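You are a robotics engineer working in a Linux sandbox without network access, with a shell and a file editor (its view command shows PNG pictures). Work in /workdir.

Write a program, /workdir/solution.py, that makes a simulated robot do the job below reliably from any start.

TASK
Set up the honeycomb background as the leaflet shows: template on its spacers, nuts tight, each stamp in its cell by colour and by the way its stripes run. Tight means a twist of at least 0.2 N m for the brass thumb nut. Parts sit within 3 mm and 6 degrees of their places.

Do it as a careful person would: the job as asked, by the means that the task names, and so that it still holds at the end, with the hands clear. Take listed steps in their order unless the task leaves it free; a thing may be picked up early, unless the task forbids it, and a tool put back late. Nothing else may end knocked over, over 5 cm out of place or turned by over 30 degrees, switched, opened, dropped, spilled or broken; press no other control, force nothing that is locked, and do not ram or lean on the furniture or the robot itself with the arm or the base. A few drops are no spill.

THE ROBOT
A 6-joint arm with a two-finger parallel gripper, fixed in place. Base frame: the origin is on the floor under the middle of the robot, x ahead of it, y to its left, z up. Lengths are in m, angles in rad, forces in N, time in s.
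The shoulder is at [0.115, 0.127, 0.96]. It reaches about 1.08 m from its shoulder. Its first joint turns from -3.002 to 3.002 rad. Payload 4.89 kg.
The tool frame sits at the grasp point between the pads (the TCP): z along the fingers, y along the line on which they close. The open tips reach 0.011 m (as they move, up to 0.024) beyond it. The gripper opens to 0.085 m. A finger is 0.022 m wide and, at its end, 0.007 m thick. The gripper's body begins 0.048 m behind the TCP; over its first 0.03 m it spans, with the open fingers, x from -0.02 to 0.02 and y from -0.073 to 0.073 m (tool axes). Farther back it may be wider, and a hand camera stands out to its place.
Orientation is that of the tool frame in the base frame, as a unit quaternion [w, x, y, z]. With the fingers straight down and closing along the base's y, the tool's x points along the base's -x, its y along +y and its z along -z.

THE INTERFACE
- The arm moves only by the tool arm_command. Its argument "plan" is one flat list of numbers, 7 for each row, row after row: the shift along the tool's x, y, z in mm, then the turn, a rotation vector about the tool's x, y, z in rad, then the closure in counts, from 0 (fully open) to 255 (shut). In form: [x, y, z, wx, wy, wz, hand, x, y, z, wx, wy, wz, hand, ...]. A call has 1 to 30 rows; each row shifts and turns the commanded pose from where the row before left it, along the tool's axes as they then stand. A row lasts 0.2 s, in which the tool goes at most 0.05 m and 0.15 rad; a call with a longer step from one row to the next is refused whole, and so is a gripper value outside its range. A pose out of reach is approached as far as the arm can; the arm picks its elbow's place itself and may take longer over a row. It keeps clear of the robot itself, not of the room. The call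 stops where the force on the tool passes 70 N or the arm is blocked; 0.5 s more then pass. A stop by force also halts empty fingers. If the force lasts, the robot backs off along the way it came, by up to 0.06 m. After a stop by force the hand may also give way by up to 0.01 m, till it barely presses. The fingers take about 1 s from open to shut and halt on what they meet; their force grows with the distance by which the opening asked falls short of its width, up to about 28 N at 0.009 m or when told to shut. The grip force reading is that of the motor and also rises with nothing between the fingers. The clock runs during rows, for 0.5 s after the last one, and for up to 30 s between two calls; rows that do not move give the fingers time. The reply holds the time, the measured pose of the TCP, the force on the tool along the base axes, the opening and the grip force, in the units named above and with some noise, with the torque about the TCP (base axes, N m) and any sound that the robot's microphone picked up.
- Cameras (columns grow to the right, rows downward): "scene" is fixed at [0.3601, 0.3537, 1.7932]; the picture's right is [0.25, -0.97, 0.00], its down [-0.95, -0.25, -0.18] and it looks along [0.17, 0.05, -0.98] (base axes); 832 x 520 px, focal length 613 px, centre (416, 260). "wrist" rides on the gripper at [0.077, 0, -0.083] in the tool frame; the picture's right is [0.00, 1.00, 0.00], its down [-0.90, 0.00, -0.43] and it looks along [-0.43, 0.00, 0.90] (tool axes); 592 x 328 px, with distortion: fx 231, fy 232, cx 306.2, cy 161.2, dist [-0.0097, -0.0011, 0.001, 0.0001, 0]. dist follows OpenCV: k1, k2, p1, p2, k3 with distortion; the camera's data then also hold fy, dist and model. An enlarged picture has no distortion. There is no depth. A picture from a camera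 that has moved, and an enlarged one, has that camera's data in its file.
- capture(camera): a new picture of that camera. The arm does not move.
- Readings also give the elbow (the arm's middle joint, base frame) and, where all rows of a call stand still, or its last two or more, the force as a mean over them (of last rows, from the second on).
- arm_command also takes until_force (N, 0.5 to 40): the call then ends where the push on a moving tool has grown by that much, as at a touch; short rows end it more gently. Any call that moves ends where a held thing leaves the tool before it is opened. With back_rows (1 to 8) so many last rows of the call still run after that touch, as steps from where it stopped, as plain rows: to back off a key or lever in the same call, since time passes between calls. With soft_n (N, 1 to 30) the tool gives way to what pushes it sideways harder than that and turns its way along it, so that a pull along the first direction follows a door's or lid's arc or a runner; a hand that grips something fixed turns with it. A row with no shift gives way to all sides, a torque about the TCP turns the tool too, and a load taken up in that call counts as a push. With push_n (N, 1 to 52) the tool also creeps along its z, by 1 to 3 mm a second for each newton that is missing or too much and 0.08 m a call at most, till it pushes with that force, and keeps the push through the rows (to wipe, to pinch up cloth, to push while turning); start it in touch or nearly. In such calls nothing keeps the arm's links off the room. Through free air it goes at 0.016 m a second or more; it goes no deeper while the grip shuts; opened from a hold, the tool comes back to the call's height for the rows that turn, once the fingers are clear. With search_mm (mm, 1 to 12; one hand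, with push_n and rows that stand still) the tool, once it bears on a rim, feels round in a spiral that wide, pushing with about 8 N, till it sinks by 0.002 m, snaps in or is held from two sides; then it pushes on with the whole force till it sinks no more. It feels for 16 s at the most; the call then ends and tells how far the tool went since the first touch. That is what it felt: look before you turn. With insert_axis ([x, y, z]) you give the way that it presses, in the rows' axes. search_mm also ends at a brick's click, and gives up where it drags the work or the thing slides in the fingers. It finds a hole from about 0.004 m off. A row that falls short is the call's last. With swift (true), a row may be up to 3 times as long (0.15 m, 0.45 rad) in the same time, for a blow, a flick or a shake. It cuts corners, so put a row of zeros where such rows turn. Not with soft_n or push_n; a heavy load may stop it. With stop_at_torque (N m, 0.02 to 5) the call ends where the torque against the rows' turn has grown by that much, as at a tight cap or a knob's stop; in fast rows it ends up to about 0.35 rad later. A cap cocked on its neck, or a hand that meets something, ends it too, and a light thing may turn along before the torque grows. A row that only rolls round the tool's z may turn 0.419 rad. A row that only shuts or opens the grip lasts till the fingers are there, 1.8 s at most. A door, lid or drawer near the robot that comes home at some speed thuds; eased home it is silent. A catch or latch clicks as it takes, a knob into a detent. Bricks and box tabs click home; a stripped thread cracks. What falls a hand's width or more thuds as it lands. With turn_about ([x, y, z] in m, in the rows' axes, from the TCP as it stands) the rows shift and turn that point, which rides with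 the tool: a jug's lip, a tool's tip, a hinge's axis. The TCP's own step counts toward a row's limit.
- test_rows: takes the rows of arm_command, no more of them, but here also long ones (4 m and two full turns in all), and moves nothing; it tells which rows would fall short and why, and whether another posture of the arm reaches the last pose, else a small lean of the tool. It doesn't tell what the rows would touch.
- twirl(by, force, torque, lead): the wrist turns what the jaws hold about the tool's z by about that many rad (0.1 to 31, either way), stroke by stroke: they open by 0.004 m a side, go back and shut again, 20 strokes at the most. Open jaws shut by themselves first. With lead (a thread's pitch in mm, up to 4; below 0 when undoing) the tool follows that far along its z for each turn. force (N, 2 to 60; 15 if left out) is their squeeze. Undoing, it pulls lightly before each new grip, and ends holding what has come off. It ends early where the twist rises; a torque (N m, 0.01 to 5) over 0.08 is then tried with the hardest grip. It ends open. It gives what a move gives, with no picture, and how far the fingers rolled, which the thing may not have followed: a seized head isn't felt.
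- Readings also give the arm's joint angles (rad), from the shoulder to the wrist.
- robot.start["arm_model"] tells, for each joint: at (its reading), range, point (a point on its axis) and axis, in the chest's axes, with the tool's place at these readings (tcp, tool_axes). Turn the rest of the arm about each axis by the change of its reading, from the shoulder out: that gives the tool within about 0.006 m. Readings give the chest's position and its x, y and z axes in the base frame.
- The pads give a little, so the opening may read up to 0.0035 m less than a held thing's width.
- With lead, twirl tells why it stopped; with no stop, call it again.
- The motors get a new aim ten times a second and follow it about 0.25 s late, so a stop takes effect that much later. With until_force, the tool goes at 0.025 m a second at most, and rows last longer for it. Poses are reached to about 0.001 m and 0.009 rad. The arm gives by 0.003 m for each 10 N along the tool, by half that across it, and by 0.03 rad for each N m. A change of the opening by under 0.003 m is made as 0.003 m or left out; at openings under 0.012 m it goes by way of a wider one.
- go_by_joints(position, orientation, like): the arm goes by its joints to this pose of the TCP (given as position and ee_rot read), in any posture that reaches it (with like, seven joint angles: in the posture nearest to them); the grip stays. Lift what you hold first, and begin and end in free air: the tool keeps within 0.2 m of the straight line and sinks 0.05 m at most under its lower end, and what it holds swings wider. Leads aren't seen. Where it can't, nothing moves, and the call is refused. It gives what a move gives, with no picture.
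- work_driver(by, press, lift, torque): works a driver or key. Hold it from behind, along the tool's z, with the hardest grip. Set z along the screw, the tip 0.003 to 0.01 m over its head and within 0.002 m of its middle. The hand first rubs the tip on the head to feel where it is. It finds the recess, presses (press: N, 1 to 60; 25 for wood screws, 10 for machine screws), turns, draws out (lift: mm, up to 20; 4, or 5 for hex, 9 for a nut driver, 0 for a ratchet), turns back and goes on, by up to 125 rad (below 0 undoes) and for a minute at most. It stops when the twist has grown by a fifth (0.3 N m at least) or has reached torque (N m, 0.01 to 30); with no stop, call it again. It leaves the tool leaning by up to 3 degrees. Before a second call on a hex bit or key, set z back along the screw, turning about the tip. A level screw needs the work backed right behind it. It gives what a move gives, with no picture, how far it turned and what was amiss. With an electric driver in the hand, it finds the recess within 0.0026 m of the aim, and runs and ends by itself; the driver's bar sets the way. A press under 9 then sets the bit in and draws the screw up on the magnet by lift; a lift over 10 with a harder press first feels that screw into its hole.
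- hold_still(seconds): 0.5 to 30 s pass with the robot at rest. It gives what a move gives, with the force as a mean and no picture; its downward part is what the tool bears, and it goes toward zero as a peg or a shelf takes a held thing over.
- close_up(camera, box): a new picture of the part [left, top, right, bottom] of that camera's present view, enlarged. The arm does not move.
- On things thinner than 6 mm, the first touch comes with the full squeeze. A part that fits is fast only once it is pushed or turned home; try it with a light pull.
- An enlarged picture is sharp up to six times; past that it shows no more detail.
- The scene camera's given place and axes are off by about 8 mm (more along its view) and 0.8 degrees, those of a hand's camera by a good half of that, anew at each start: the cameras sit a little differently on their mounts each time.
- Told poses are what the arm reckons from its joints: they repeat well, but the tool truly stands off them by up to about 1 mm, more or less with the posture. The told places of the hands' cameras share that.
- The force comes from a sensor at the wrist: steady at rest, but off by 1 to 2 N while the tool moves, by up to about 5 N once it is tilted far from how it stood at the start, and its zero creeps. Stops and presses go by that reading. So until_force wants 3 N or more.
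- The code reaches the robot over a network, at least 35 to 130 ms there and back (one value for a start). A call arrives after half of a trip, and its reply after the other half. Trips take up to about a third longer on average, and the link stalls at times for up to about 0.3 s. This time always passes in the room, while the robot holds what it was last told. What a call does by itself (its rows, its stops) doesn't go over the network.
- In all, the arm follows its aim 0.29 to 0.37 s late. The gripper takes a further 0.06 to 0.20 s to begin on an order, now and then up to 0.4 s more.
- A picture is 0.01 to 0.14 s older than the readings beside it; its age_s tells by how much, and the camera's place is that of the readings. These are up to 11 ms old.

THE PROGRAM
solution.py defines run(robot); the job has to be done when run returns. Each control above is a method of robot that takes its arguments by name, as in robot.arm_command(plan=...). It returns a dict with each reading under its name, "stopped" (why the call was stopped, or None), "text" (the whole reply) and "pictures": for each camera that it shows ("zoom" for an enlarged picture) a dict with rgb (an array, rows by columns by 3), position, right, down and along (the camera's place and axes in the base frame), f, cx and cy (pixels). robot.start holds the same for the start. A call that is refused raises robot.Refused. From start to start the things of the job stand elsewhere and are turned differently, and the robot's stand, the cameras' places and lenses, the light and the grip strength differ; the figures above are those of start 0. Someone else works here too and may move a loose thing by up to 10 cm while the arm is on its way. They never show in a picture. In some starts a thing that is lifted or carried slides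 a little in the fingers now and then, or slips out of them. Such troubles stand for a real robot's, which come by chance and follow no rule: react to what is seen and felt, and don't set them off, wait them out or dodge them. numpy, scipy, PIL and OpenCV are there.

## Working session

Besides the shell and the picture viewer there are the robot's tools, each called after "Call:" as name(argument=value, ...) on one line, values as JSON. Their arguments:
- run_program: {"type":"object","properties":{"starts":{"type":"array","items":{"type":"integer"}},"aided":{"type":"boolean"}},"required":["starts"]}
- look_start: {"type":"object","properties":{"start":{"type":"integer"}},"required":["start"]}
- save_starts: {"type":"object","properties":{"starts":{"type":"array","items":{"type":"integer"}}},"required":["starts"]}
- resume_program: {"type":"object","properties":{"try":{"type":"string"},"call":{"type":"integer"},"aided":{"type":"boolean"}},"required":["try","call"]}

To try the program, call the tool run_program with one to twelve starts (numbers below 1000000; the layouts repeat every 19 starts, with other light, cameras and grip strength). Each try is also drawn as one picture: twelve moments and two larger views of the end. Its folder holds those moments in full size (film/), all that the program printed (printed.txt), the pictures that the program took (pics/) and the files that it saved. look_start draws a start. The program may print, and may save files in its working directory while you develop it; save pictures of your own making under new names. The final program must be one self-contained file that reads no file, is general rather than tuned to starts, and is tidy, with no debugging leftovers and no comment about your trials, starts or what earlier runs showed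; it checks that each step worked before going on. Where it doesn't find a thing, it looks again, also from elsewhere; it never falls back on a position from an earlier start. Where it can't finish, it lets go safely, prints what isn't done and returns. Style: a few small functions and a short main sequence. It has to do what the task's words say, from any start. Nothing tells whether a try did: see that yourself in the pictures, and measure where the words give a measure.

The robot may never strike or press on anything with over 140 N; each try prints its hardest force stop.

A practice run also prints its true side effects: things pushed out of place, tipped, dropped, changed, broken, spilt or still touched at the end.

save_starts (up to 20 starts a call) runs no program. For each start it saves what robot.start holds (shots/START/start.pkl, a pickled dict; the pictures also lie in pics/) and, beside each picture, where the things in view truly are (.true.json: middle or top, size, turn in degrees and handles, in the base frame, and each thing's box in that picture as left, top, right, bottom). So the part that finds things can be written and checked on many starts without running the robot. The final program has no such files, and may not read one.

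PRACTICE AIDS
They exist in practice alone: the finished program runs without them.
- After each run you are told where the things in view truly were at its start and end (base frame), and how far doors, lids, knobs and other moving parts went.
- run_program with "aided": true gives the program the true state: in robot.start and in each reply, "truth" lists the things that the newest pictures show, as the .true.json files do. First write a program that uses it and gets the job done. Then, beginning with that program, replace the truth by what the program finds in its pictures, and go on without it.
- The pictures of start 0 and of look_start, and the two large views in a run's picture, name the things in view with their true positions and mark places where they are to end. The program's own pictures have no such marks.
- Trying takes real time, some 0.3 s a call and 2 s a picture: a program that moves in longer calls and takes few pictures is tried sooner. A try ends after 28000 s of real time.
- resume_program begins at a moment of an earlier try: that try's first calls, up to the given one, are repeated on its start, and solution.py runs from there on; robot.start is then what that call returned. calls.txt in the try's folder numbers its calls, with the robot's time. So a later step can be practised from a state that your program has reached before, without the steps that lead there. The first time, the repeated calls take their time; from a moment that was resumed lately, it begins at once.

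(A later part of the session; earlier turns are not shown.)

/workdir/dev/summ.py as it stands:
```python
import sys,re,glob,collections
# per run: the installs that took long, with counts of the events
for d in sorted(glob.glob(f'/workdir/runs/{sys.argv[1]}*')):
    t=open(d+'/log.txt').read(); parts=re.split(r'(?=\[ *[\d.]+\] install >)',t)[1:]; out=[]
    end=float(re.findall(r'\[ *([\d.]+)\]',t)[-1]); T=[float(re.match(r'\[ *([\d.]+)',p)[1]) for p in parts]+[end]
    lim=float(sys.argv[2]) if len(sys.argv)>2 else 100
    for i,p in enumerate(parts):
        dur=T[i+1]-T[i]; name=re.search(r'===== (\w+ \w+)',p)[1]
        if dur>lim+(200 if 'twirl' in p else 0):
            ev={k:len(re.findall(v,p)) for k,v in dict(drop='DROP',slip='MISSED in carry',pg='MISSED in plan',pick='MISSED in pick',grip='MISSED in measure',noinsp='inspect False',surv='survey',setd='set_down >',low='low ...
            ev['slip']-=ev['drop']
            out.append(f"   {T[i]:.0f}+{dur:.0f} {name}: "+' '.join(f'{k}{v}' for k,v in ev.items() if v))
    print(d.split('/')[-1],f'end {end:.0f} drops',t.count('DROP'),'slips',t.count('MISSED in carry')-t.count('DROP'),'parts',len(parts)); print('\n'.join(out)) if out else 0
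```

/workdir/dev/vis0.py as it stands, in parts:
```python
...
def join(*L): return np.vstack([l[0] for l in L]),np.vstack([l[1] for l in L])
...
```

Call:
run_program(starts=[266,304,346,120], aided=true)

```text
start 266: the program ran to its end; ended at 1163 s after 451 calls; force stops 0; side effects: none; picture: runs/033_start266/film.png
truly, at the start (base frame, m): honeycomb template middle [0.382, 0.686, 0.761], turned -45.0 degrees; white spacer middle [0.223, 0.612, 0.754], turned 73.0 degrees; white spacer middle [0.233, 0.545, 0.754], turned 137.0 degrees; gold hexagon stamp middle [0.696, 0.357, 0.774], turned -40.0 degrees; copper hexagon stamp middle [0.746, 0.407, 0.774], turned -54.0 degrees; striped hexagon stamp middle [0.7, 0.255, 0.774], turned -45.0 degrees; copper hexagon stamp middle [0.75, 0.304, 0.774], turned -33.0 degrees; gold hexagon stamp middle [0.799, 0.354, 0.774], turned -49.0 degrees; gold hexagon stamp middle [0.753, 0.202, 0.774], turned -40.0 degrees; copper hexagon stamp middle [0.814, 0.233, 0.774], turned -39.0 degrees; striped hexagon stamp middle [0.852, 0.301, 0.774], turned -45.0 degrees; copper hexagon stamp middle [0.606, 0.204, 0.774], turned 53.0 degrees; gold hexagon stamp middle [0.647, 0.308, 0.774], turned -49.0 degrees; brass thumb nut middle [0.355, 0.571, 0.757], turned 96.0 degrees; brass thumb nut middle [0.355, 0.393, 0.753], turned 126.0 degrees; green project board middle [0.537, 0.467, 0.748], turned -45.0 degrees
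truly, at the end (base frame, m): honeycomb template middle [0.569, 0.499, 0.774], turned -45.0 degrees; gold hexagon stamp middle [0.583, 0.485, 0.785], turned -46.0 degrees; copper hexagon stamp middle [0.612, 0.456, 0.785], turned -45.0 degrees; striped hexagon stamp middle [0.516, 0.503, 0.785], turned -45.0 degrees; copper hexagon stamp middle [0.593, 0.524, 0.785], turned -45.0 degrees; gold hexagon stamp middle [0.572, 0.446, 0.785], turned -45.0 degrees; gold hexagon stamp middle [0.555, 0.513, 0.785], turned -45.0 degrees; copper hexagon stamp middle [0.527, 0.541, 0.785], turned -45.0 degrees; striped hexagon stamp middle [0.622, 0.495, 0.785], turned 14.0 degrees; copper hexagon stamp middle [0.545, 0.475, 0.785], turned 75.0 degrees; gold hexagon stamp middle [0.565, 0.551, 0.785], turned -46.0 degrees; brass thumb nut middle [0.499, 0.57, 0.786], turned 82.0 degrees; brass thumb nut middle [0.64, 0.428, 0.786], turned 117.0 degrees; stamp platform middle [0.569, 0.499, 0.77], turned -45.0 degrees; green project board middle [0.537, 0.467, 0.748], turned -45.0 degrees; honeycomb leaflet middle [0.775, 0.709, 0.873], turned -50.0 degrees

start 304: the program ran to its end; ended at 1322 s after 451 calls; force stops 0; side effects: none; picture: runs/033_start304/film.png
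truly, at the start (base frame, m): honeycomb template middle [0.382, 0.686, 0.761], turned -45.0 degrees; white spacer middle [0.223, 0.612, 0.754], turned 73.0 degrees; white spacer middle [0.233, 0.545, 0.754], turned 137.0 degrees; gold hexagon stamp middle [0.697, 0.357, 0.774], turned -40.0 degrees; copper hexagon stamp middle [0.746, 0.407, 0.774], turned -54.0 degrees; striped hexagon stamp middle [0.7, 0.255, 0.774], turned -45.0 degrees; copper hexagon stamp middle [0.75, 0.304, 0.774], turned -33.0 degrees; gold hexagon stamp middle [0.799, 0.354, 0.774], turned -49.0 degrees; gold hexagon stamp middle [0.753, 0.202, 0.774], turned -40.0 degrees; copper hexagon stamp middle [0.814, 0.233, 0.774], turned -39.0 degrees; striped hexagon stamp middle [0.852, 0.301, 0.774], turned -45.0 degrees; copper hexagon stamp middle [0.606, 0.204, 0.774], turned 53.0 degrees; gold hexagon stamp middle [0.647, 0.308, 0.774], turned -49.0 degrees; brass thumb nut middle [0.355, 0.571, 0.757], turned 96.0 degrees; brass thumb nut middle [0.355, 0.393, 0.753], turned 126.0 degrees
truly, at the end (base frame, m): honeycomb template middle [0.569, 0.499, 0.774], turned -45.0 degrees; white spacer middle [0.64, 0.427, 0.765], turned 75.0 degrees; gold hexagon stamp middle [0.573, 0.446, 0.785], turned -44.0 degrees; copper hexagon stamp middle [0.593, 0.524, 0.785], turned -45.0 degrees; striped hexagon stamp middle [0.622, 0.495, 0.785], turned 15.0 degrees; copper hexagon stamp middle [0.527, 0.541, 0.785], turned -45.0 degrees; gold hexagon stamp middle [0.583, 0.484, 0.785], turned -45.0 degrees; gold hexagon stamp middle [0.556, 0.514, 0.785], turned -45.0 degrees; copper hexagon stamp middle [0.612, 0.457, 0.785], turned -45.0 degrees; striped hexagon stamp middle [0.517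, 0.503, 0.785], turned -44.0 degrees; copper hexagon stamp middle [0.545, 0.474, 0.785], turned 75.0 degrees; gold hexagon stamp middle [0.566, 0.551, 0.785], turned -45.0 degrees; brass thumb nut middle [0.499, 0.569, 0.786], turned 104.0 degrees; brass thumb nut middle [0.64, 0.428, 0.786], turned 125.0 degrees; stamp platform middle [0.569, 0.499, 0.77], turned -45.0 degrees; green project board middle [0.537, 0.467, 0.748], turned -45.0 degrees

start 346: the program ran to its end; ended at 1134 s after 507 calls; force stops 0; side effects: none; picture: runs/033_start346/film.png
truly, at the start (base frame, m): honeycomb template middle [0.382, 0.686, 0.761], turned -45.0 degrees; white spacer middle [0.261, 0.619, 0.754], turned -101.0 degrees; white spacer middle [0.247, 0.549, 0.754], turned -4.0 degrees; gold hexagon stamp middle [0.697, 0.357, 0.774], turned -40.0 degrees; copper hexagon stamp middle [0.74, 0.444, 0.774], turned 125.0 degrees; striped hexagon stamp middle [0.7, 0.255, 0.774], turned -45.0 degrees; copper hexagon stamp middle [0.75, 0.304, 0.774], turned -33.0 degrees; gold hexagon stamp middle [0.799, 0.354, 0.774], turned -49.0 degrees; gold hexagon stamp middle [0.872, 0.179, 0.765], turned 20.0 degrees; copper hexagon stamp middle [0.803, 0.251, 0.774], turned -54.0 degrees; striped hexagon stamp middle [0.852, 0.301, 0.774], turned -45.0 degrees; copper hexagon stamp middle [0.631, 0.224, 0.774], turned -18.0 degrees; gold hexagon stamp middle [0.647, 0.308, 0.774], turned -49.0 degrees; brass thumb nut middle [0.281, 0.478, 0.752], turned 14.0 degrees; brass thumb nut middle [0.385, 0.46, 0.757], turned -118.0 degrees
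truly, at the end (base frame, m): honeycomb template middle [0.57, 0.498, 0.774], turned -45.0 degrees; gold hexagon stamp middle [0.555, 0.513, 0.785], turned -45.0 degrees; copper hexagon stamp middle [0.612, 0.455, 0.785], turned 135.0 degrees; striped hexagon stamp middle [0.622, 0.495, 0.785], turned 15.0 degrees; copper hexagon stamp middle [0.527, 0.541, 0.785], turned -46.0 degrees; gold hexagon stamp middle [0.583, 0.484, 0.785], turned -45.0 degrees; gold hexagon stamp middle [0.573, 0.445, 0.785], turned 15.0 degrees; copper hexagon stamp middle [0.594, 0.522, 0.785], turned -45.0 degrees; striped hexagon stamp middle [0.516, 0.502, 0.785], turned -45.0 degrees; copper hexagon stamp middle [0.545, 0.474, 0.785], turned 15.0 degrees; gold hexagon stamp middle [0.566, 0.55, 0.785], turned -45.0 degrees; brass thumb nut middle [0.64, 0.428, 0.786], turned -5.0 degrees; brass thumb nut middle [0.499, 0.569, 0.786], turned -140.0 degrees; stamp platform middle [0.569, 0.498, 0.77], turned -45.0 degrees; green project board middle [0.537, 0.467, 0.748], turned -45.0 degrees; honeycomb leaflet middle [0.759, 0.726, 0.873], turned -58.0 degrees

start 120: the program ran to its end; ended at 1210 s after 482 calls; force stops 0; side effects: none; picture: runs/033_start120/film.png
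truly, at the start (base frame, m): honeycomb template middle [0.346, 0.721, 0.761], turned -45.0 degrees; white spacer middle [0.177, 0.651, 0.754], turned 7.0 degrees; white spacer middle [0.194, 0.581, 0.754], turned -123.0 degrees; gold hexagon stamp middle [0.661, 0.392, 0.774], turned -40.0 degrees; copper hexagon stamp middle [0.728, 0.444, 0.774], turned 27.0 degrees; striped hexagon stamp middle [0.654, 0.278, 0.774], turned 164.0 degrees; copper hexagon stamp middle [0.714, 0.339, 0.774], turned -33.0 degrees; gold hexagon stamp middle [0.764, 0.389, 0.774], turned -49.0 degrees; gold hexagon stamp middle [0.791, 0.21, 0.769], turned -93.0 degrees; copper hexagon stamp middle [0.767, 0.286, 0.774], turned -54.0 degrees; striped hexagon stamp middle [0.817, 0.336, 0.774], turned -45.0 degrees; copper hexagon stamp middle [0.508, 0.276, 0.774], turned 115.0 degrees; gold hexagon stamp middle [0.622, 0.335, 0.774], turned 27.0 degrees; brass thumb nut middle [0.322, 0.526, 0.757], turned 40.0 degrees; brass thumb nut middle [0.402, 0.432, 0.757], turned 59.0 degrees
truly, at the end (base frame, m): honeycomb template middle [0.534, 0.533, 0.774], turned -45.0 degrees; gold hexagon stamp middle [0.52, 0.547, 0.785], turned -45.0 degrees; copper hexagon stamp middle [0.576, 0.491, 0.785], turned 16.0 degrees; striped hexagon stamp middle [0.481, 0.537, 0.785], turned 135.0 degrees; copper hexagon stamp middle [0.558, 0.557, 0.785], turned -45.0 degrees; gold hexagon stamp middle [0.548, 0.519, 0.785], turned -46.0 degrees; gold hexagon stamp middle [0.538, 0.48, 0.785], turned -46.0 degrees; copper hexagon stamp middle [0.492, 0.576, 0.785], turned -45.0 degrees; striped hexagon stamp middle [0.586, 0.529, 0.785], turned 15.0 degrees; copper hexagon stamp middle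 [0.509, 0.509, 0.785], turned 135.0 degrees; gold hexagon stamp middle [0.53, 0.586, 0.785], turned 18.0 degrees; brass thumb nut middle [0.463, 0.605, 0.786], turned 29.0 degrees; brass thumb nut middle [0.604, 0.463, 0.786], turned 36.0 degrees; stamp platform middle [0.534, 0.534, 0.77], turned -45.0 degrees; green project board middle [0.502, 0.502, 0.748], turned -45.0 degrees; honeycomb leaflet middle [0.778, 0.66, 0.873], turned -38.0 degrees
```

```bash
cd /workdir; python3 dev/summ.py 033 100; for s in 266 304 346 120; do echo == $s; grep -a -E "look_at_board|calibrate|read_leaflet" runs/033_start$s/log.txt | cut -c1-230; cat runs/033_start$s/printed.txt | head -5; done
```

```text
033_start120 end 1210 drops 0 slips 1 parts 15
   152+336 gold thumb: surv1
033_start266 end 1163 drops 0 slips 0 parts 15
033_start304 end 1322 drops 0 slips 0 parts 15
   433+484 gold thumb: surv2 setd1
033_start346 end 1134 drops 0 slips 1 parts 15
== 266
[   2.4]   look_at_board [1.607, 1.0, 0.764] [570.5 501.4 762.2]
[  24.4]   calibrate [-3.1 -7.2  0.7 -5.4  3.9 -8.4] [ 1.9 -3.3 -3.3  0.   0.   9.4] 0.99
[  26.6]   read_leaflet [('gold', -60), ('copper', 60), ('teal', 60), ('copper', 0), ('gold', -60), ('gold', -60), ('copper', -60), ('teal', 0), ('copper', -60), ('gold', -60)]
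== 304
[   3.9]   look_at_board [0.919, 1.0, 1.005] [572.  496.2 749.1]
[  25.6]   calibrate [ 0.9  1.4 -8.8 -3.7  2.3  6.2] [-3.2 -0.8  9.8  0.   0.  -7. ] 0.97
[  27.9]   read_leaflet [('gold', -60), ('copper', 60), ('teal', 60), ('copper', 0), ('gold', -60), ('gold', -60), ('copper', -60), ('teal', 0), ('copper', -60), ('gold', -60)]
== 346
[   3.7]   look_at_board [0.872, 1.0, 1.059] [565.9 499.8 755.6]
[  24.9]   calibrate [-1.1  0.5 -3.1 -5.  -2.5  4.1] [ 3.2  1.4  4.   0.   0.  -4.2] 0.99
[  27.2]   read_leaflet [('gold', 60), ('copper', 60), ('teal', 60), ('copper', 0), ('gold', -60), ('gold', -60), ('copper', -60), ('teal', 0), ('copper', -60), ('gold', -60)]
== 120
[   3.8]   look_at_board [0.896, 1.0, 1.049] [529.  538.7 761.1]
[  24.8]   calibrate [-0.2 -1.8  2.3 -4.  -7.6  4.2] [ 6.4 -0.2 -1.9  0.   0.  -7.2] 0.96
[  26.9]   read_leaflet [('gold', -60), ('copper', 60), ('teal', 60), ('copper', 0), ('gold', 0), ('gold', -60), ('copper', 60), ('teal', 0), ('copper', -60), ('gold', 60)]
```

View /workdir/runs/033_start266/film.png

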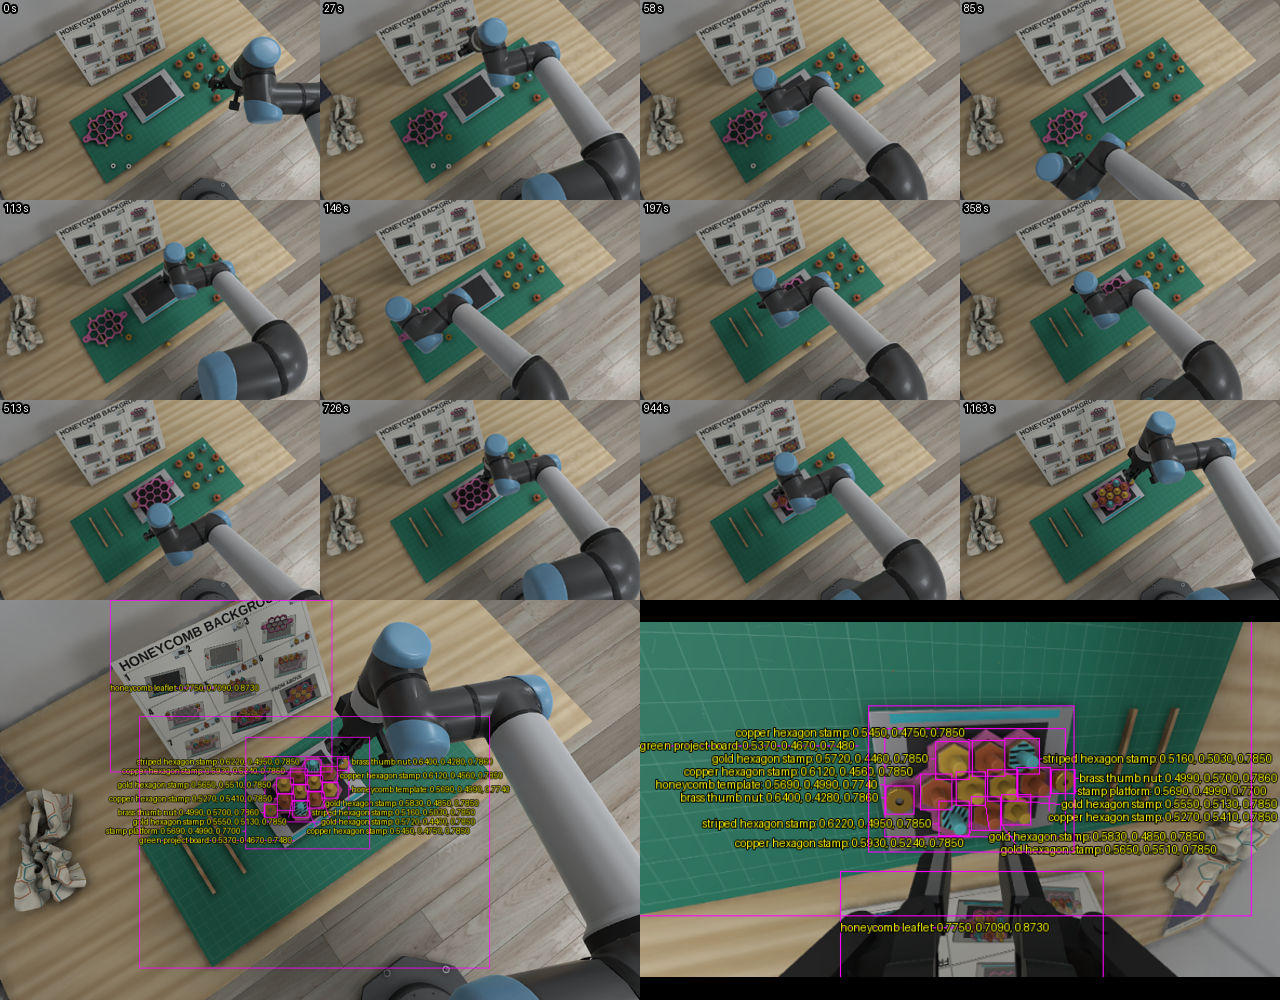

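```bash
cd /workdir; cat src/*.py > solution.py; python3 - <<'EOF'
import ast,re
src=open('/workdir/solution.py').read(); t=ast.parse(src)
loads={n.id for n in ast.walk(t) if isinstance(n,ast.Name) and isinstance(n.ctx,ast.Load)}|{n.attr for n in ast.walk(t) if isinstance(n,ast.Attribute) and isinstance(n.ctx,ast.Load)}
defs=[n.name for n in ast.walk(t) if isinstance(n,(ast.FunctionDef,ast.ClassDef))]
defs+=[n.id for s in t.body if isinstance(s,ast.Assign) for n in ast.walk(s) if isinstance(n,ast.Name) and isinstance(n.ctx,ast.Store)]
defs+=[(a.asname or a.name) for s in t.body if isinstance(s,(ast.Import,ast.ImportFrom)) for a in s.names]
defs+=[n.attr for n in ast.walk(t) if isinstance(n,ast.Attribute) and isinstance(n.ctx,ast.Store)]
print('unused',sorted({d for d in defs if d not in loads}))
for f in ast.walk(t):
    if isinstance(f,ast.FunctionDef):
        l={n.id for n in ast.walk(f) if isinstance(n,ast.Name) and isinstance(n.ctx,ast.Load)}
        s={n.id for n in ast.walk(f) if isinstance(n,ast.Name) and isinstance(n.ctx,ast.Store)}|{a.arg for a in f.args.args}
        if s-l-{'_'}: print(f.name,s-l-{'_'})
print('longest',sorted(((f.end_lineno-f.lineno+1,f.name) for f in ast.walk(t) if isinstance(f,ast.FunctionDef)),reverse=True)[:5])
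print(len(src.split('\n')),max(map(len,src.split('\n'))),re.findall(r'truth|open\(|pickle|print\(.*',src))
EOF
tail -c 200 solution.py | cat -A | tail -4; md5sum solution.py; cp solution.py dev/clean_v1.py
```

```text
unused ['__init__', '__post_init__']
longest [(25, 'match'), (21, 'best_pose'), (18, 'run'), (18, 'install'), (18, 'insert')]
1021 118 ['print(f\'Not done: {", ".join(to_do)} ({reason}).\')']
    except (Unfinished, robot.Refused) as reason:$
        print(f'Not done: {", ".join(to_do)} ({reason}).')$
        let_go(arm)$
    arm.move(at_height(arm.pose, .2))$
96680fa9e61a8f4c11d58dcfe7cedbfb  solution.py
```

Call:
run_program(starts=[400,401,402,403,404,405,406,407,408,409])

```text
start 400: the program ran to its end; ended at 1159 s after 498 calls; force stops 0; side effects: none; picture: runs/034_start400/film.png
truly, at the start (base frame, m): honeycomb template middle [0.346, 0.792, 0.761], turned -45.0 degrees; white spacer middle [0.13, 0.714, 0.754], turned -99.0 degrees; white spacer middle [0.198, 0.646, 0.754], turned 71.0 degrees; gold hexagon stamp middle [0.661, 0.463, 0.774], turned -40.0 degrees; copper hexagon stamp middle [0.711, 0.513, 0.774], turned -54.0 degrees; striped hexagon stamp middle [0.631, 0.337, 0.774], turned -150.0 degrees; copper hexagon stamp middle [0.73, 0.411, 0.774], turned 122.0 degrees; gold hexagon stamp middle [0.764, 0.46, 0.774], turned -49.0 degrees; gold hexagon stamp middle [0.762, 0.213, 0.765], turned 91.0 degrees; copper hexagon stamp middle [0.767, 0.357, 0.774], turned -54.0 degrees; striped hexagon stamp middle [0.83, 0.39, 0.774], turned -66.0 degrees; copper hexagon stamp middle [0.545, 0.381, 0.774], turned -54.0 degrees; gold hexagon stamp middle [0.612, 0.414, 0.774], turned -49.0 degrees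; brass thumb nut middle [0.274, 0.612, 0.757], turned 165.0 degrees; brass thumb nut middle [0.363, 0.513, 0.757], turned -162.0 degrees
truly, at the end (base frame, m): honeycomb template middle [0.534, 0.605, 0.774], turned -45.0 degrees; gold hexagon stamp middle [0.52, 0.619, 0.785], turned -44.0 degrees; gold hexagon stamp middle [0.548, 0.591, 0.785], turned -46.0 degrees; gold hexagon stamp middle [0.762, 0.213, 0.765], turned 91.0 degrees; copper hexagon stamp middle [0.509, 0.58, 0.785], turned -45.0 degrees; striped hexagon stamp middle [0.48, 0.609, 0.785], turned -45.0 degrees; copper hexagon stamp middle [0.491, 0.648, 0.785], turned -46.0 degrees; napkin middle [0.297, 1.161, 0.767], its own corners [[0.15, 1.164, 0.785], [0.274, 1.094, 0.74], [0.429, 1.158, 0.748], [0.414, 1.257, 0.755]], 23% lying open; green project board middle [0.502, 0.573, 0.748], turned -45.0 degrees; stamp platform middle [0.534, 0.605, 0.77], turned -45.0 degrees
Not done: stamps (no gold stamp is to be found).

start 401: the program ran to its end; ended at 1050 s after 438 calls; force stops 0; side effects: none; picture: runs/034_start401/film.png
truly, at the start (base frame, m): honeycomb template middle [0.346, 0.651, 0.761], turned -45.0 degrees; white spacer middle [0.177, 0.566, 0.754], turned -175.0 degrees; white spacer middle [0.232, 0.525, 0.754], turned 138.0 degrees; gold hexagon stamp middle [0.661, 0.322, 0.774], turned -40.0 degrees; copper hexagon stamp middle [0.711, 0.371, 0.774], turned -54.0 degrees; striped hexagon stamp middle [0.633, 0.202, 0.774], turned 78.0 degrees; copper hexagon stamp middle [0.714, 0.269, 0.774], turned -33.0 degrees; gold hexagon stamp middle [0.764, 0.318, 0.774], turned -49.0 degrees; gold hexagon stamp middle [0.735, 0.115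, 0.774], turned 88.0 degrees; copper hexagon stamp middle [0.749, 0.213, 0.774], turned 6.0 degrees; striped hexagon stamp middle [0.817, 0.265, 0.774], turned -45.0 degrees; copper hexagon stamp middle [0.532, 0.239, 0.774], turned 3.0 degrees; gold hexagon stamp middle [0.612, 0.272, 0.774], turned -49.0 degrees; brass thumb nut middle [0.281, 0.452, 0.757], turned 104.0 degrees; brass thumb nut middle [0.35, 0.431, 0.757], turned 132.0 degrees
truly, at the end (base frame, m): honeycomb template middle [0.534, 0.463, 0.774], turned -45.0 degrees; gold hexagon stamp middle [0.538, 0.41, 0.785], turned -44.0 degrees; copper hexagon stamp middle [0.577, 0.42, 0.785], turned -44.0 degrees; striped hexagon stamp middle [0.481, 0.466, 0.785], turned 135.0 degrees; copper hexagon stamp middle [0.559, 0.487, 0.785], turned -46.0 degrees; gold hexagon stamp middle [0.548, 0.448, 0.785], turned -45.0 degrees; gold hexagon stamp middle [0.52, 0.477, 0.785], turned 75.0 degrees; copper hexagon stamp middle [0.492, 0.505, 0.785], turned 15.0 degrees; striped hexagon stamp middle [0.587, 0.459, 0.785], turned 15.0 degrees; copper hexagon stamp middle [0.51, 0.438, 0.785], turned 13.0 degrees; gold hexagon stamp middle [0.53, 0.515, 0.785], turned -46.0 degrees; brass thumb nut middle [0.463, 0.534, 0.786], turned 66.0 degrees; brass thumb nut middle [0.605, 0.393, 0.786], turned 118.0 degrees; stamp platform middle [0.534, 0.463, 0.77], turned -45.0 degrees; green project board middle [0.502, 0.431, 0.748], turned -45.0 degrees; honeycomb leaflet middle [0.718, 0.659, 0.873], turned -51.0 degrees

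start 402: the program ran to its end; ended at 1199 s after 482 calls; force stops 0; side effects: none; picture: runs/034_start402/film.png
truly, at the start (base frame, m): honeycomb template middle [0.346, 0.863, 0.761], turned -45.0 degrees; white spacer middle [0.142, 0.75, 0.749], turned 142.0 degrees; white spacer middle [0.231, 0.776, 0.754], turned 70.0 degrees; gold hexagon stamp middle [0.661, 0.534, 0.774], turned -40.0 degrees; copper hexagon stamp middle [0.694, 0.605, 0.774], turned 20.0 degrees; striped hexagon stamp middle [0.665, 0.431, 0.774], turned -45.0 degrees; copper hexagon stamp middle [0.714, 0.481, 0.774], turned -33.0 degrees; gold hexagon stamp middle [0.764, 0.53, 0.774], turned -49.0 degrees; gold hexagon stamp middle [0.852, 0.354, 0.765], turned -104.0 degrees; copper hexagon stamp middle [0.776, 0.405, 0.774], turned 62.0 degrees; striped hexagon stamp middle [0.817, 0.477, 0.774], turned -45.0 degrees; copper hexagon stamp middle [0.561, 0.402, 0.774], turned -136.0 degrees; gold hexagon stamp middle [0.63, 0.484, 0.774], turned 130.0 degrees; brass thumb nut middle [0.231, 0.661, 0.753], turned -40.0 degrees; brass thumb nut middle [0.366, 0.616, 0.757], turned 123.0 degrees
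truly, at the end (base frame, m): honeycomb template middle [0.534, 0.676, 0.774], turned -45.0 degrees; white spacer middle [0.605, 0.604, 0.765], turned 85.0 degrees; gold hexagon stamp middle [0.52, 0.69, 0.785], turned -45.0 degrees; copper hexagon stamp middle [0.509, 0.651, 0.785], turned 15.0 degrees; striped hexagon stamp middle [0.587, 0.672, 0.785], turned 15.0 degrees; copper hexagon stamp middle [0.559, 0.701, 0.785], turned -45.0 degrees; gold hexagon stamp middle [0.548, 0.662, 0.785], turned -45.0 degrees; gold hexagon stamp middle [0.538, 0.623, 0.785], turned -105.0 degrees; copper hexagon stamp middle [0.576, 0.633, 0.785], turned 74.0 degrees; striped hexagon stamp middle [0.481, 0.68, 0.785], turned -45.0 degrees; copper hexagon stamp middle [0.492, 0.718, 0.785], turned 135.0 degrees; gold hexagon stamp middle [0.53, 0.729, 0.785], turned 134.0 degrees; brass thumb nut middle [0.463, 0.746, 0.786], turned -95.0 degrees; brass thumb nut middle [0.605, 0.605, 0.786], turned 117.0 degrees; stamp platform middle [0.534, 0.675, 0.77], turned -45.0 degrees; green project board middle [0.502, 0.644, 0.748], turned -45.0 degrees

start 403: the program ran to its end; ended at 1120 s after 462 calls; force stops 0; side effects: none; picture: runs/034_start403/film.png
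truly, at the start (base frame, m): honeycomb template middle [0.382, 0.686, 0.761], turned -45.0 degrees; white spacer middle [0.261, 0.619, 0.754], turned -101.0 degrees; white spacer middle [0.247, 0.549, 0.754], turned -4.0 degrees; gold hexagon stamp middle [0.697, 0.357, 0.774], turned -40.0 degrees; copper hexagon stamp middle [0.74, 0.444, 0.774], turned 125.0 degrees; striped hexagon stamp middle [0.7, 0.255, 0.774], turned -45.0 degrees; copper hexagon stamp middle [0.75, 0.304, 0.774], turned -33.0 degrees; gold hexagon stamp middle [0.799, 0.354, 0.774], turned -49.0 degrees; gold hexagon stamp middle [0.872, 0.179, 0.765], turned 20.0 degrees; copper hexagon stamp middle [0.803, 0.251, 0.774], turned -54.0 degrees; striped hexagon stamp middle [0.852, 0.301, 0.774], turned -45.0 degrees; copper hexagon stamp middle [0.631, 0.224, 0.774], turned -18.0 degrees; gold hexagon stamp middle [0.647, 0.308, 0.774], turned -49.0 degrees; brass thumb nut middle [0.281, 0.478, 0.752], turned 14.0 degrees; brass thumb nut middle [0.385, 0.46, 0.757], turned -118.0 degrees
truly, at the end (base frame, m): honeycomb template middle [0.569, 0.499, 0.774], turned -45.0 degrees; gold hexagon stamp middle [0.554, 0.513, 0.785], turned -45.0 degrees; copper hexagon stamp middle [0.593, 0.523, 0.785], turned 134.0 degrees; striped hexagon stamp middle [0.622, 0.495, 0.785], turned 16.0 degrees; copper hexagon stamp middle [0.527, 0.541, 0.785], turned -43.0 degrees; gold hexagon stamp middle [0.583, 0.485, 0.785], turned -45.0 degrees; gold hexagon stamp middle [0.572, 0.446, 0.785], turned 15.0 degrees; copper hexagon stamp middle [0.611, 0.457, 0.785], turned -46.0 degrees; striped hexagon stamp middle [0.516, 0.503, 0.785], turned -45.0 degrees; copper hexagon stamp middle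 [0.544, 0.475, 0.785], turned -45.0 degrees; gold hexagon stamp middle [0.565, 0.552, 0.785], turned -45.0 degrees; brass thumb nut middle [0.64, 0.428, 0.786], turned 6.0 degrees; brass thumb nut middle [0.499, 0.569, 0.786], turned -135.0 degrees; stamp platform middle [0.569, 0.499, 0.77], turned -45.0 degrees; green project board middle [0.537, 0.467, 0.748], turned -45.0 degrees; honeycomb leaflet middle [0.759, 0.726, 0.873], turned -58.0 degrees

start 404: the program ran to its end; ended at 1545 s after 510 calls; force stops 0; side effects: none; picture: runs/034_start404/film.png
truly, at the start (base frame, m): honeycomb template middle [0.382, 0.827, 0.761], turned -45.0 degrees; white spacer middle [0.196, 0.781, 0.754], turned 121.0 degrees; white spacer middle [0.291, 0.666, 0.754], turned 33.0 degrees; gold hexagon stamp middle [0.697, 0.499, 0.774], turned -40.0 degrees; copper hexagon stamp middle [0.733, 0.557, 0.774], turned 170.0 degrees; striped hexagon stamp middle [0.69, 0.387, 0.774], turned -123.0 degrees; copper hexagon stamp middle [0.773, 0.443, 0.774], turned -138.0 degrees; gold hexagon stamp middle [0.799, 0.509, 0.774], turned 0.0 degrees; gold hexagon stamp middle [0.788, 0.322, 0.774], turned -5.0 degrees; copper hexagon stamp middle [0.803, 0.392, 0.774], turned -54.0 degrees; striped hexagon stamp middle [0.852, 0.442, 0.774], turned -45.0 degrees; copper hexagon stamp middle [0.571, 0.358, 0.774], turned 103.0 degrees; gold hexagon stamp middle [0.647, 0.449, 0.774], turned -49.0 degrees; brass thumb nut middle [0.336, 0.675, 0.757], turned -45.0 degrees; brass thumb nut middle [0.325, 0.61, 0.757], turned 41.0 degrees
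truly, at the end (base frame, m): honeycomb template middle [0.569, 0.64, 0.774], turned -45.0 degrees; gold hexagon stamp middle [0.554, 0.654, 0.785], turned -45.0 degrees; copper hexagon stamp middle [0.593, 0.664, 0.785], turned -165.0 degrees; striped hexagon stamp middle [0.621, 0.635, 0.785], turned -165.0 degrees; copper hexagon stamp middle [0.544, 0.616, 0.785], turned 76.0 degrees; gold hexagon stamp middle [0.582, 0.625, 0.785], turned 15.0 degrees; gold hexagon stamp middle [0.572, 0.587, 0.785], turned 15.0 degrees; copper hexagon stamp middle [0.611, 0.597, 0.785], turned -45.0 degrees; striped hexagon stamp middle [0.516, 0.644, 0.785], turned -46.0 degrees; copper hexagon stamp middle [0.526, 0.682, 0.785], turned 15.0 degrees; gold hexagon stamp middle [0.565, 0.692, 0.785], turned -45.0 degrees; brass thumb nut middle [0.64, 0.569, 0.786], turned -38.0 degrees; brass thumb nut middle [0.499, 0.711, 0.786], turned 45.0 degrees; stamp platform middle [0.569, 0.64, 0.77], turned -45.0 degrees; green project board middle [0.537, 0.608, 0.748], turned -45.0 degrees; honeycomb leaflet middle [0.787, 0.799, 0.873], turned -38.0 degrees

start 405: the program ran to its end; ended at 1171 s after 467 calls; force stops 0; side effects: none; picture: runs/034_start405/film.png
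truly, at the start (base frame, m): honeycomb template middle [0.346, 0.721, 0.761], turned -45.0 degrees; white spacer middle [0.177, 0.651, 0.754], turned 7.0 degrees; white spacer middle [0.194, 0.581, 0.754], turned -123.0 degrees; gold hexagon stamp middle [0.661, 0.392, 0.774], turned -40.0 degrees; copper hexagon stamp middle [0.728, 0.444, 0.774], turned 27.0 degrees; striped hexagon stamp middle [0.654, 0.278, 0.774], turned 164.0 degrees; copper hexagon stamp middle [0.714, 0.339, 0.774], turned -33.0 degrees; gold hexagon stamp middle [0.764, 0.389, 0.774], turned -49.0 degrees; gold hexagon stamp middle [0.791, 0.21, 0.769], turned -93.0 degrees; copper hexagon stamp middle [0.767, 0.286, 0.774], turned -54.0 degrees; striped hexagon stamp middle [0.817, 0.336, 0.774], turned -45.0 degrees; copper hexagon stamp middle [0.508, 0.276, 0.774], turned 115.0 degrees; gold hexagon stamp middle [0.622, 0.335, 0.774], turned 27.0 degrees; brass thumb nut middle [0.322, 0.526, 0.757], turned 40.0 degrees; brass thumb nut middle [0.402, 0.432, 0.757], turned 59.0 degrees
truly, at the end (base frame, m): honeycomb template middle [0.534, 0.533, 0.774], turned -45.0 degrees; gold hexagon stamp middle [0.52, 0.547, 0.785], turned -45.0 degrees; copper hexagon stamp middle [0.576, 0.491, 0.785], turned 14.0 degrees; striped hexagon stamp middle [0.481, 0.537, 0.785], turned 135.0 degrees; copper hexagon stamp middle [0.492, 0.576, 0.785], turned -45.0 degrees; gold hexagon stamp middle [0.548, 0.519, 0.785], turned -45.0 degrees; gold hexagon stamp middle [0.537, 0.481, 0.785], turned -45.0 degrees; copper hexagon stamp middle [0.559, 0.557, 0.785], turned -45.0 degrees; striped hexagon stamp middle [0.587, 0.529, 0.785], turned 14.0 degrees; copper hexagon stamp middle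 [0.509, 0.509, 0.785], turned 134.0 degrees; gold hexagon stamp middle [0.53, 0.586, 0.785], turned 15.0 degrees; brass thumb nut middle [0.463, 0.605, 0.786], turned 27.0 degrees; brass thumb nut middle [0.605, 0.463, 0.786], turned 30.0 degrees; stamp platform middle [0.534, 0.534, 0.77], turned -45.0 degrees; green project board middle [0.502, 0.502, 0.748], turned -45.0 degrees; honeycomb leaflet middle [0.778, 0.66, 0.873], turned -38.0 degrees

start 406: the program ran to its end; ended at 1250 s after 433 calls; force stops 0; side effects: none; picture: runs/034_start406/film.png
truly, at the start (base frame, m): honeycomb template middle [0.488, 0.721, 0.761], turned -45.0 degrees; white spacer middle [0.334, 0.601, 0.754], turned -38.0 degrees; white spacer middle [0.412, 0.596, 0.754], turned -7.0 degrees; gold hexagon stamp middle [0.783, 0.411, 0.774], turned 38.0 degrees; copper hexagon stamp middle [0.852, 0.442, 0.774], turned -54.0 degrees; striped hexagon stamp middle [0.806, 0.29, 0.774], turned -45.0 degrees; copper hexagon stamp middle [0.873, 0.327, 0.774], turned 124.0 degrees; gold hexagon stamp middle [0.905, 0.389, 0.774], turned -49.0 degrees; gold hexagon stamp middle [0.945, 0.196, 0.765], turned 125.0 degrees; copper hexagon stamp middle [0.909, 0.286, 0.774], turned -54.0 degrees; striped hexagon stamp middle [0.958, 0.336, 0.774], turned -45.0 degrees; copper hexagon stamp middle [0.739, 0.268, 0.774], turned -170.0 degrees; gold hexagon stamp middle [0.759, 0.331, 0.774], turned -46.0 degrees; brass thumb nut middle [0.428, 0.532, 0.757], turned -104.0 degrees; brass thumb nut middle [0.456, 0.462, 0.757], turned 142.0 degrees
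truly, at the end (base frame, m): honeycomb template middle [0.676, 0.534, 0.774], turned -45.0 degrees; gold hexagon stamp middle [0.662, 0.548, 0.785], turned 15.0 degrees; copper hexagon stamp middle [0.7, 0.558, 0.785], turned -46.0 degrees; striped hexagon stamp middle [0.728, 0.531, 0.785], turned 15.0 degrees; copper hexagon stamp middle [0.633, 0.577, 0.785], turned 133.0 degrees; gold hexagon stamp middle [0.69, 0.52, 0.785], turned -44.0 degrees; gold hexagon stamp middle [0.68, 0.481, 0.785], turned 135.0 degrees; copper hexagon stamp middle [0.717, 0.491, 0.785], turned -45.0 degrees; striped hexagon stamp middle [0.623, 0.538, 0.785], turned -45.0 degrees; copper hexagon stamp middle [0.651, 0.51, 0.785], turned -166.0 degrees; gold hexagon stamp middle [0.671, 0.587, 0.785], turned -46.0 degrees; brass thumb nut middle [0.605, 0.605, 0.786], turned -102.0 degrees; brass thumb nut middle [0.746, 0.463, 0.786], turned 142.0 degrees; stamp platform middle [0.675, 0.534, 0.77], turned -45.0 degrees; green project board middle [0.643, 0.502, 0.748], turned -45.0 degrees; honeycomb leaflet middle [0.917, 0.677, 0.873], turned -41.0 degrees

start 407: the program ran to its end; ended at 1203 s after 461 calls; force stops 0; side effects: none; picture: runs/034_start407/film.png
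truly, at the start (base frame, m): honeycomb template middle [0.311, 0.827, 0.761], turned -45.0 degrees; white spacer middle [0.138, 0.801, 0.754], turned 153.0 degrees; white spacer middle [0.194, 0.698, 0.754], turned 69.0 degrees; gold hexagon stamp middle [0.626, 0.499, 0.774], turned -40.0 degrees; copper hexagon stamp middle [0.697, 0.551, 0.774], turned 99.0 degrees; striped hexagon stamp middle [0.612, 0.378, 0.774], turned 102.0 degrees; copper hexagon stamp middle [0.665, 0.43, 0.774], turned -136.0 degrees; gold hexagon stamp middle [0.728, 0.495, 0.774], turned -49.0 degrees; gold hexagon stamp middle [0.785, 0.295, 0.765], turned -129.0 degrees; copper hexagon stamp middle [0.732, 0.392, 0.774], turned -54.0 degrees; striped hexagon stamp middle [0.781, 0.442, 0.774], turned -45.0 degrees; copper hexagon stamp middle [0.472, 0.38, 0.774], turned -4.0 degrees; gold hexagon stamp middle [0.552, 0.469, 0.774], turned -132.0 degrees; brass thumb nut middle [0.213, 0.607, 0.753], turned -52.0 degrees; brass thumb nut middle [0.301, 0.655, 0.757], turned 91.0 degrees; green project board middle [0.467, 0.608, 0.748], turned -45.0 degrees
truly, at the end (base frame, m): honeycomb template middle [0.498, 0.64, 0.774], turned -45.0 degrees; gold hexagon stamp middle [0.512, 0.626, 0.785], turned -44.0 degrees; copper hexagon stamp middle [0.54, 0.597, 0.785], turned 75.0 degrees; striped hexagon stamp middle [0.445, 0.644, 0.785], turned 134.0 degrees; copper hexagon stamp middle [0.522, 0.665, 0.785], turned -165.0 degrees; gold hexagon stamp middle [0.484, 0.655, 0.785], turned -46.0 degrees; gold hexagon stamp middle [0.502, 0.587, 0.785], turned -105.0 degrees; copper hexagon stamp middle [0.455, 0.682, 0.785], turned -45.0 degrees; striped hexagon stamp middle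 [0.551, 0.637, 0.785], turned 15.0 degrees; copper hexagon stamp middle [0.473, 0.615, 0.785], turned 14.0 degrees; gold hexagon stamp middle [0.494, 0.693, 0.785], turned -104.0 degrees; brass thumb nut middle [0.428, 0.711, 0.786], turned 6.0 degrees; brass thumb nut middle [0.569, 0.569, 0.786], turned 72.0 degrees; stamp platform middle [0.499, 0.64, 0.77], turned -45.0 degrees; green project board middle [0.467, 0.608, 0.748], turned -45.0 degrees; honeycomb leaflet middle [0.763, 0.799, 0.873], turned -64.0 degrees

start 408: the program ran to its end; ended at 1211 s after 506 calls; force stops 0; side effects: none; picture: runs/034_start408/film.png
truly, at the start (base frame, m): honeycomb template middle [0.311, 0.827, 0.761], turned -45.0 degrees; white spacer middle [0.093, 0.761, 0.754], turned 0.0 degrees; white spacer middle [0.216, 0.725, 0.754], turned -45.0 degrees; gold hexagon stamp middle [0.626, 0.499, 0.774], turned -40.0 degrees; copper hexagon stamp middle [0.659, 0.571, 0.774], turned 102.0 degrees; striped hexagon stamp middle [0.629, 0.396, 0.774], turned -45.0 degrees; copper hexagon stamp middle [0.679, 0.445, 0.774], turned -33.0 degrees; gold hexagon stamp middle [0.728, 0.495, 0.774], turned -49.0 degrees; gold hexagon stamp middle [0.701, 0.26, 0.769], turned 6.0 degrees; copper hexagon stamp middle [0.732, 0.392, 0.774], turned -54.0 degrees; striped hexagon stamp middle [0.781, 0.442, 0.774], turned -45.0 degrees; copper hexagon stamp middle [0.466, 0.418, 0.774], turned 13.0 degrees; gold hexagon stamp middle [0.576, 0.449, 0.774], turned -49.0 degrees; brass thumb nut middle [0.182, 0.661, 0.757], turned -132.0 degrees; brass thumb nut middle [0.267, 0.657, 0.757], turned -152.0 degrees
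truly, at the end (base frame, m): honeycomb template middle [0.499, 0.64, 0.774], turned -45.0 degrees; gold hexagon stamp middle [0.485, 0.653, 0.785], turned -44.0 degrees; copper hexagon stamp middle [0.524, 0.664, 0.785], turned 75.0 degrees; striped hexagon stamp middle [0.551, 0.636, 0.785], turned 16.0 degrees; copper hexagon stamp middle [0.457, 0.682, 0.785], turned -44.0 degrees; gold hexagon stamp middle [0.513, 0.625, 0.785], turned -44.0 degrees; gold hexagon stamp middle [0.502, 0.587, 0.785], turned 74.0 degrees; copper hexagon stamp middle [0.475, 0.615, 0.785], turned -45.0 degrees; striped hexagon stamp middle [0.447, 0.643, 0.785], turned -45.0 degrees; copper hexagon stamp middle [0.542, 0.597, 0.785], turned 15.0 degrees; gold hexagon stamp middle [0.495, 0.692, 0.785], turned -45.0 degrees; brass thumb nut middle [0.569, 0.569, 0.786], turned -177.0 degrees; brass thumb nut middle [0.428, 0.711, 0.786], turned -148.0 degrees; stamp platform middle [0.499, 0.64, 0.77], turned -45.0 degrees; green project board middle [0.467, 0.608, 0.748], turned -45.0 degrees; honeycomb leaflet middle [0.693, 0.814, 0.873], turned -44.0 degrees

start 409: the program ran to its end; ended at 1292 s after 483 calls; force stops 0; side effects: none; picture: runs/034_start409/film.png
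truly, at the start (base frame, m): honeycomb template middle [0.346, 0.721, 0.761], turned -45.0 degrees; white spacer middle [0.167, 0.584, 0.749], turned -32.0 degrees; white spacer middle [0.26, 0.571, 0.754], turned 9.0 degrees; gold hexagon stamp middle [0.661, 0.392, 0.774], turned -40.0 degrees; copper hexagon stamp middle [0.717, 0.468, 0.774], turned -19.0 degrees; striped hexagon stamp middle [0.623, 0.268, 0.774], turned 44.0 degrees; copper hexagon stamp middle [0.715, 0.327, 0.774], turned 58.0 degrees; gold hexagon stamp middle [0.764, 0.366, 0.774], turned -161.0 degrees; gold hexagon stamp middle [0.857, 0.216, 0.765], turned 48.0 degrees; copper hexagon stamp middle [0.767, 0.286, 0.774], turned -54.0 degrees; striped hexagon stamp middle [0.817, 0.336, 0.774], turned -45.0 degrees; copper hexagon stamp middle [0.529, 0.218, 0.769], turned -10.0 degrees; gold hexagon stamp middle [0.612, 0.343, 0.774], turned -49.0 degrees; brass thumb nut middle [0.24, 0.517, 0.75], turned 111.0 degrees; brass thumb nut middle [0.32, 0.452, 0.757], turned 60.0 degrees; green project board middle [0.502, 0.502, 0.748], turned -45.0 degrees
truly, at the end (base frame, m): honeycomb template middle [0.534, 0.534, 0.774], turned -45.0 degrees; gold hexagon stamp middle [0.548, 0.52, 0.785], turned -44.0 degrees; copper hexagon stamp middle [0.575, 0.491, 0.785], turned 15.0 degrees; striped hexagon stamp middle [0.481, 0.539, 0.785], turned -45.0 degrees; copper hexagon stamp middle [0.558, 0.559, 0.785], turned 75.0 degrees; gold hexagon stamp middle [0.537, 0.481, 0.785], turned -164.0 degrees; gold hexagon stamp middle [0.52, 0.549, 0.785], turned -164.0 degrees; copper hexagon stamp middle [0.491, 0.577, 0.785], turned -46.0 degrees; striped hexagon stamp middle [0.586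, 0.53, 0.785], turned 15.0 degrees; copper hexagon stamp middle [0.509, 0.509, 0.785], turned -46.0 degrees; gold hexagon stamp middle [0.53, 0.587, 0.785], turned -46.0 degrees; brass thumb nut middle [0.463, 0.605, 0.786], turned 105.0 degrees; brass thumb nut middle [0.605, 0.463, 0.786], turned 67.0 degrees; stamp platform middle [0.534, 0.534, 0.77], turned -45.0 degrees; green project board middle [0.502, 0.502, 0.748], turned -45.0 degrees; honeycomb leaflet middle [0.733, 0.744, 0.873], turned -55.0 degrees
```

```bash
cd /workdir; ls runs/034_start400/pics | grep -c png; ls runs/034_start400/pics | grep png | tail -50 | tr '\n' ' '; tail -5 runs/034_start400/calls.txt | cut -c1-200; ls runs | grep -E "start($(python3 -c "print('|'.join(str(i) for i in range(1,400,19)))"))$"
```

```text
153
386_zoom.png 394_zoom.png 400_zoom.png 402_zoom.png 405_zoom.png 407_zoom.png 409_zoom.png 411_zoom.png 419_zoom.png 426_zoom.png 428_zoom.png 431_zoom.png 433_zoom.png 435_zoom.png 437_zoom.png 444_zoom.png 450_zoom.png 452_zoom.png 456_zoom.png 459_zoom.png 462_zoom.png 465_zoom.png 468_zoom.png 471_zoom.png 474_zoom.png 477_zoom.png 480_zoom.png 482_zoom.png 484_zoom.png 487_zoom.png 490_zoom.png 493_zoom.png 496_zoom.png 500_zoom.png 503_zoom.png 506_zoom.png 509_zoom.png 512_zoom.png 515_zoom.png 518_zoom.png 521_zoom.png 524_zoom.png 527_zoom.png 529_zoom.png 531_zoom.png 534_zoom.png 537_zoom.png 540_zoom.png 543_zoom.png 547_zoom.png 494 1154.2 s arm_command
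495 1156.0 s arm_command
496 1156.1 s close_up
497 1157.9 s arm_command
498 1159.2 s arm_command
002_start1
020_start191
021_start191
022_start210
024_start229
029_start267
```

View /workdir/runs/034_start400/film.png

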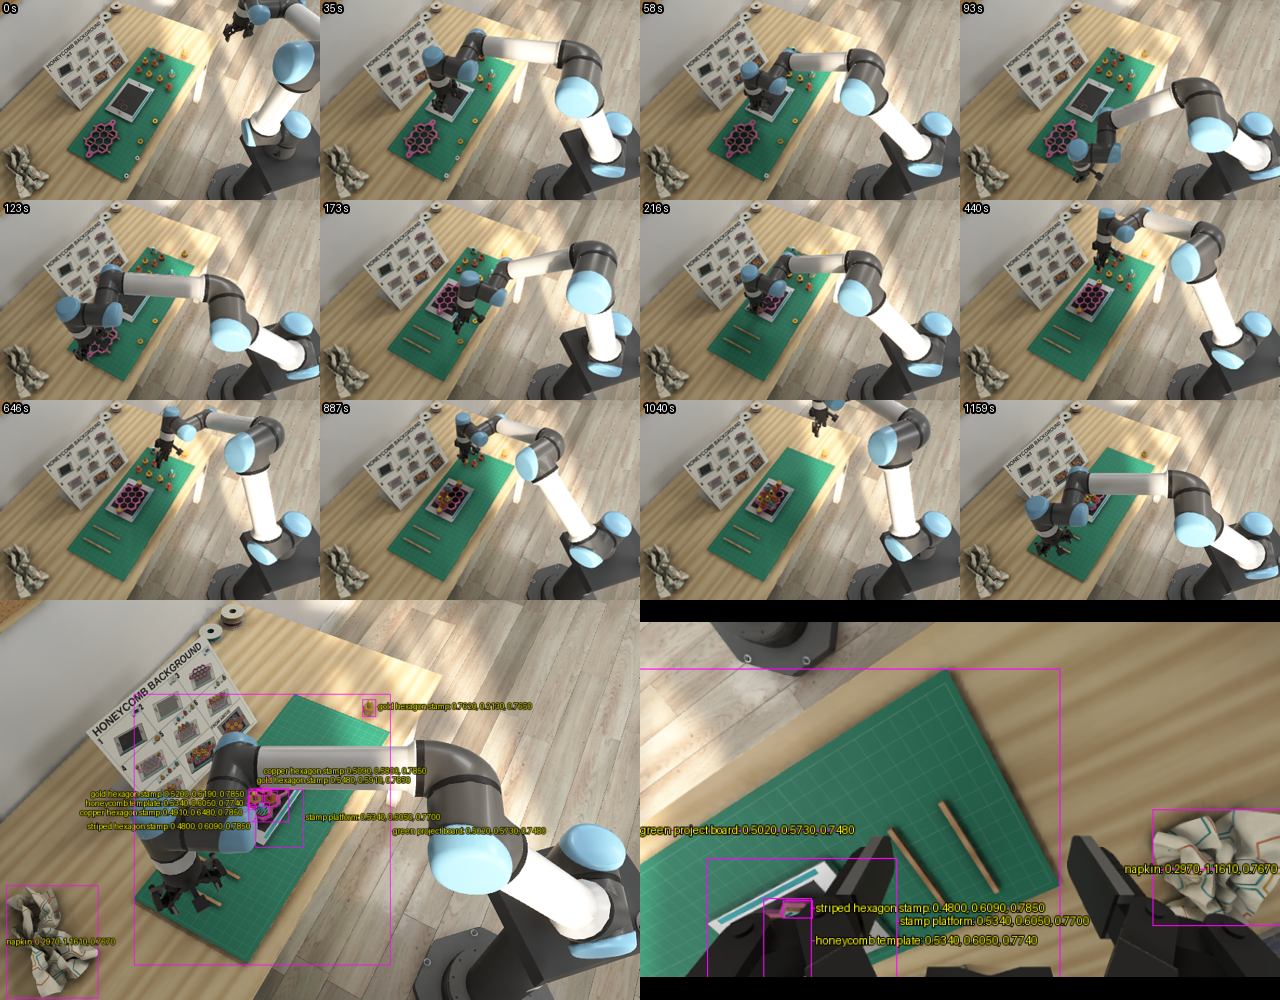

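```bash
cd /workdir; python3 - <<'EOF'
import cv2,numpy as np
ns=[456,459,462,465,477,480,482,484,487,490,506,529]
ims=[]
for n in ns:
    im=cv2.imread(f'runs/034_start400/pics/{n}_zoom.png'); im=cv2.resize(im,(444,246),interpolation=cv2.INTER_AREA); cv2.putText(im,str(n),(2,14),0,.5,(0,255,255),1); ims.append(im)
cv2.imwrite('/tmp/m.png',np.vstack([np.hstack(ims[i:i+3]) for i in range(0,12,3)]))
EOF
cat runs/034_start400/pics/459_zoom.json | head -c 600
```

```text
{"position": [0.6114, 0.2872, 1.0788], "right": [-0.7083, 0.7059, -0.001], "down": [0.6647, 0.6674, 0.3357], "along": [0.2376, 0.2371, -0.942], "f": 224.3, "cx": 306.8, "cy": 162.0, "age_s": 0.049}
```

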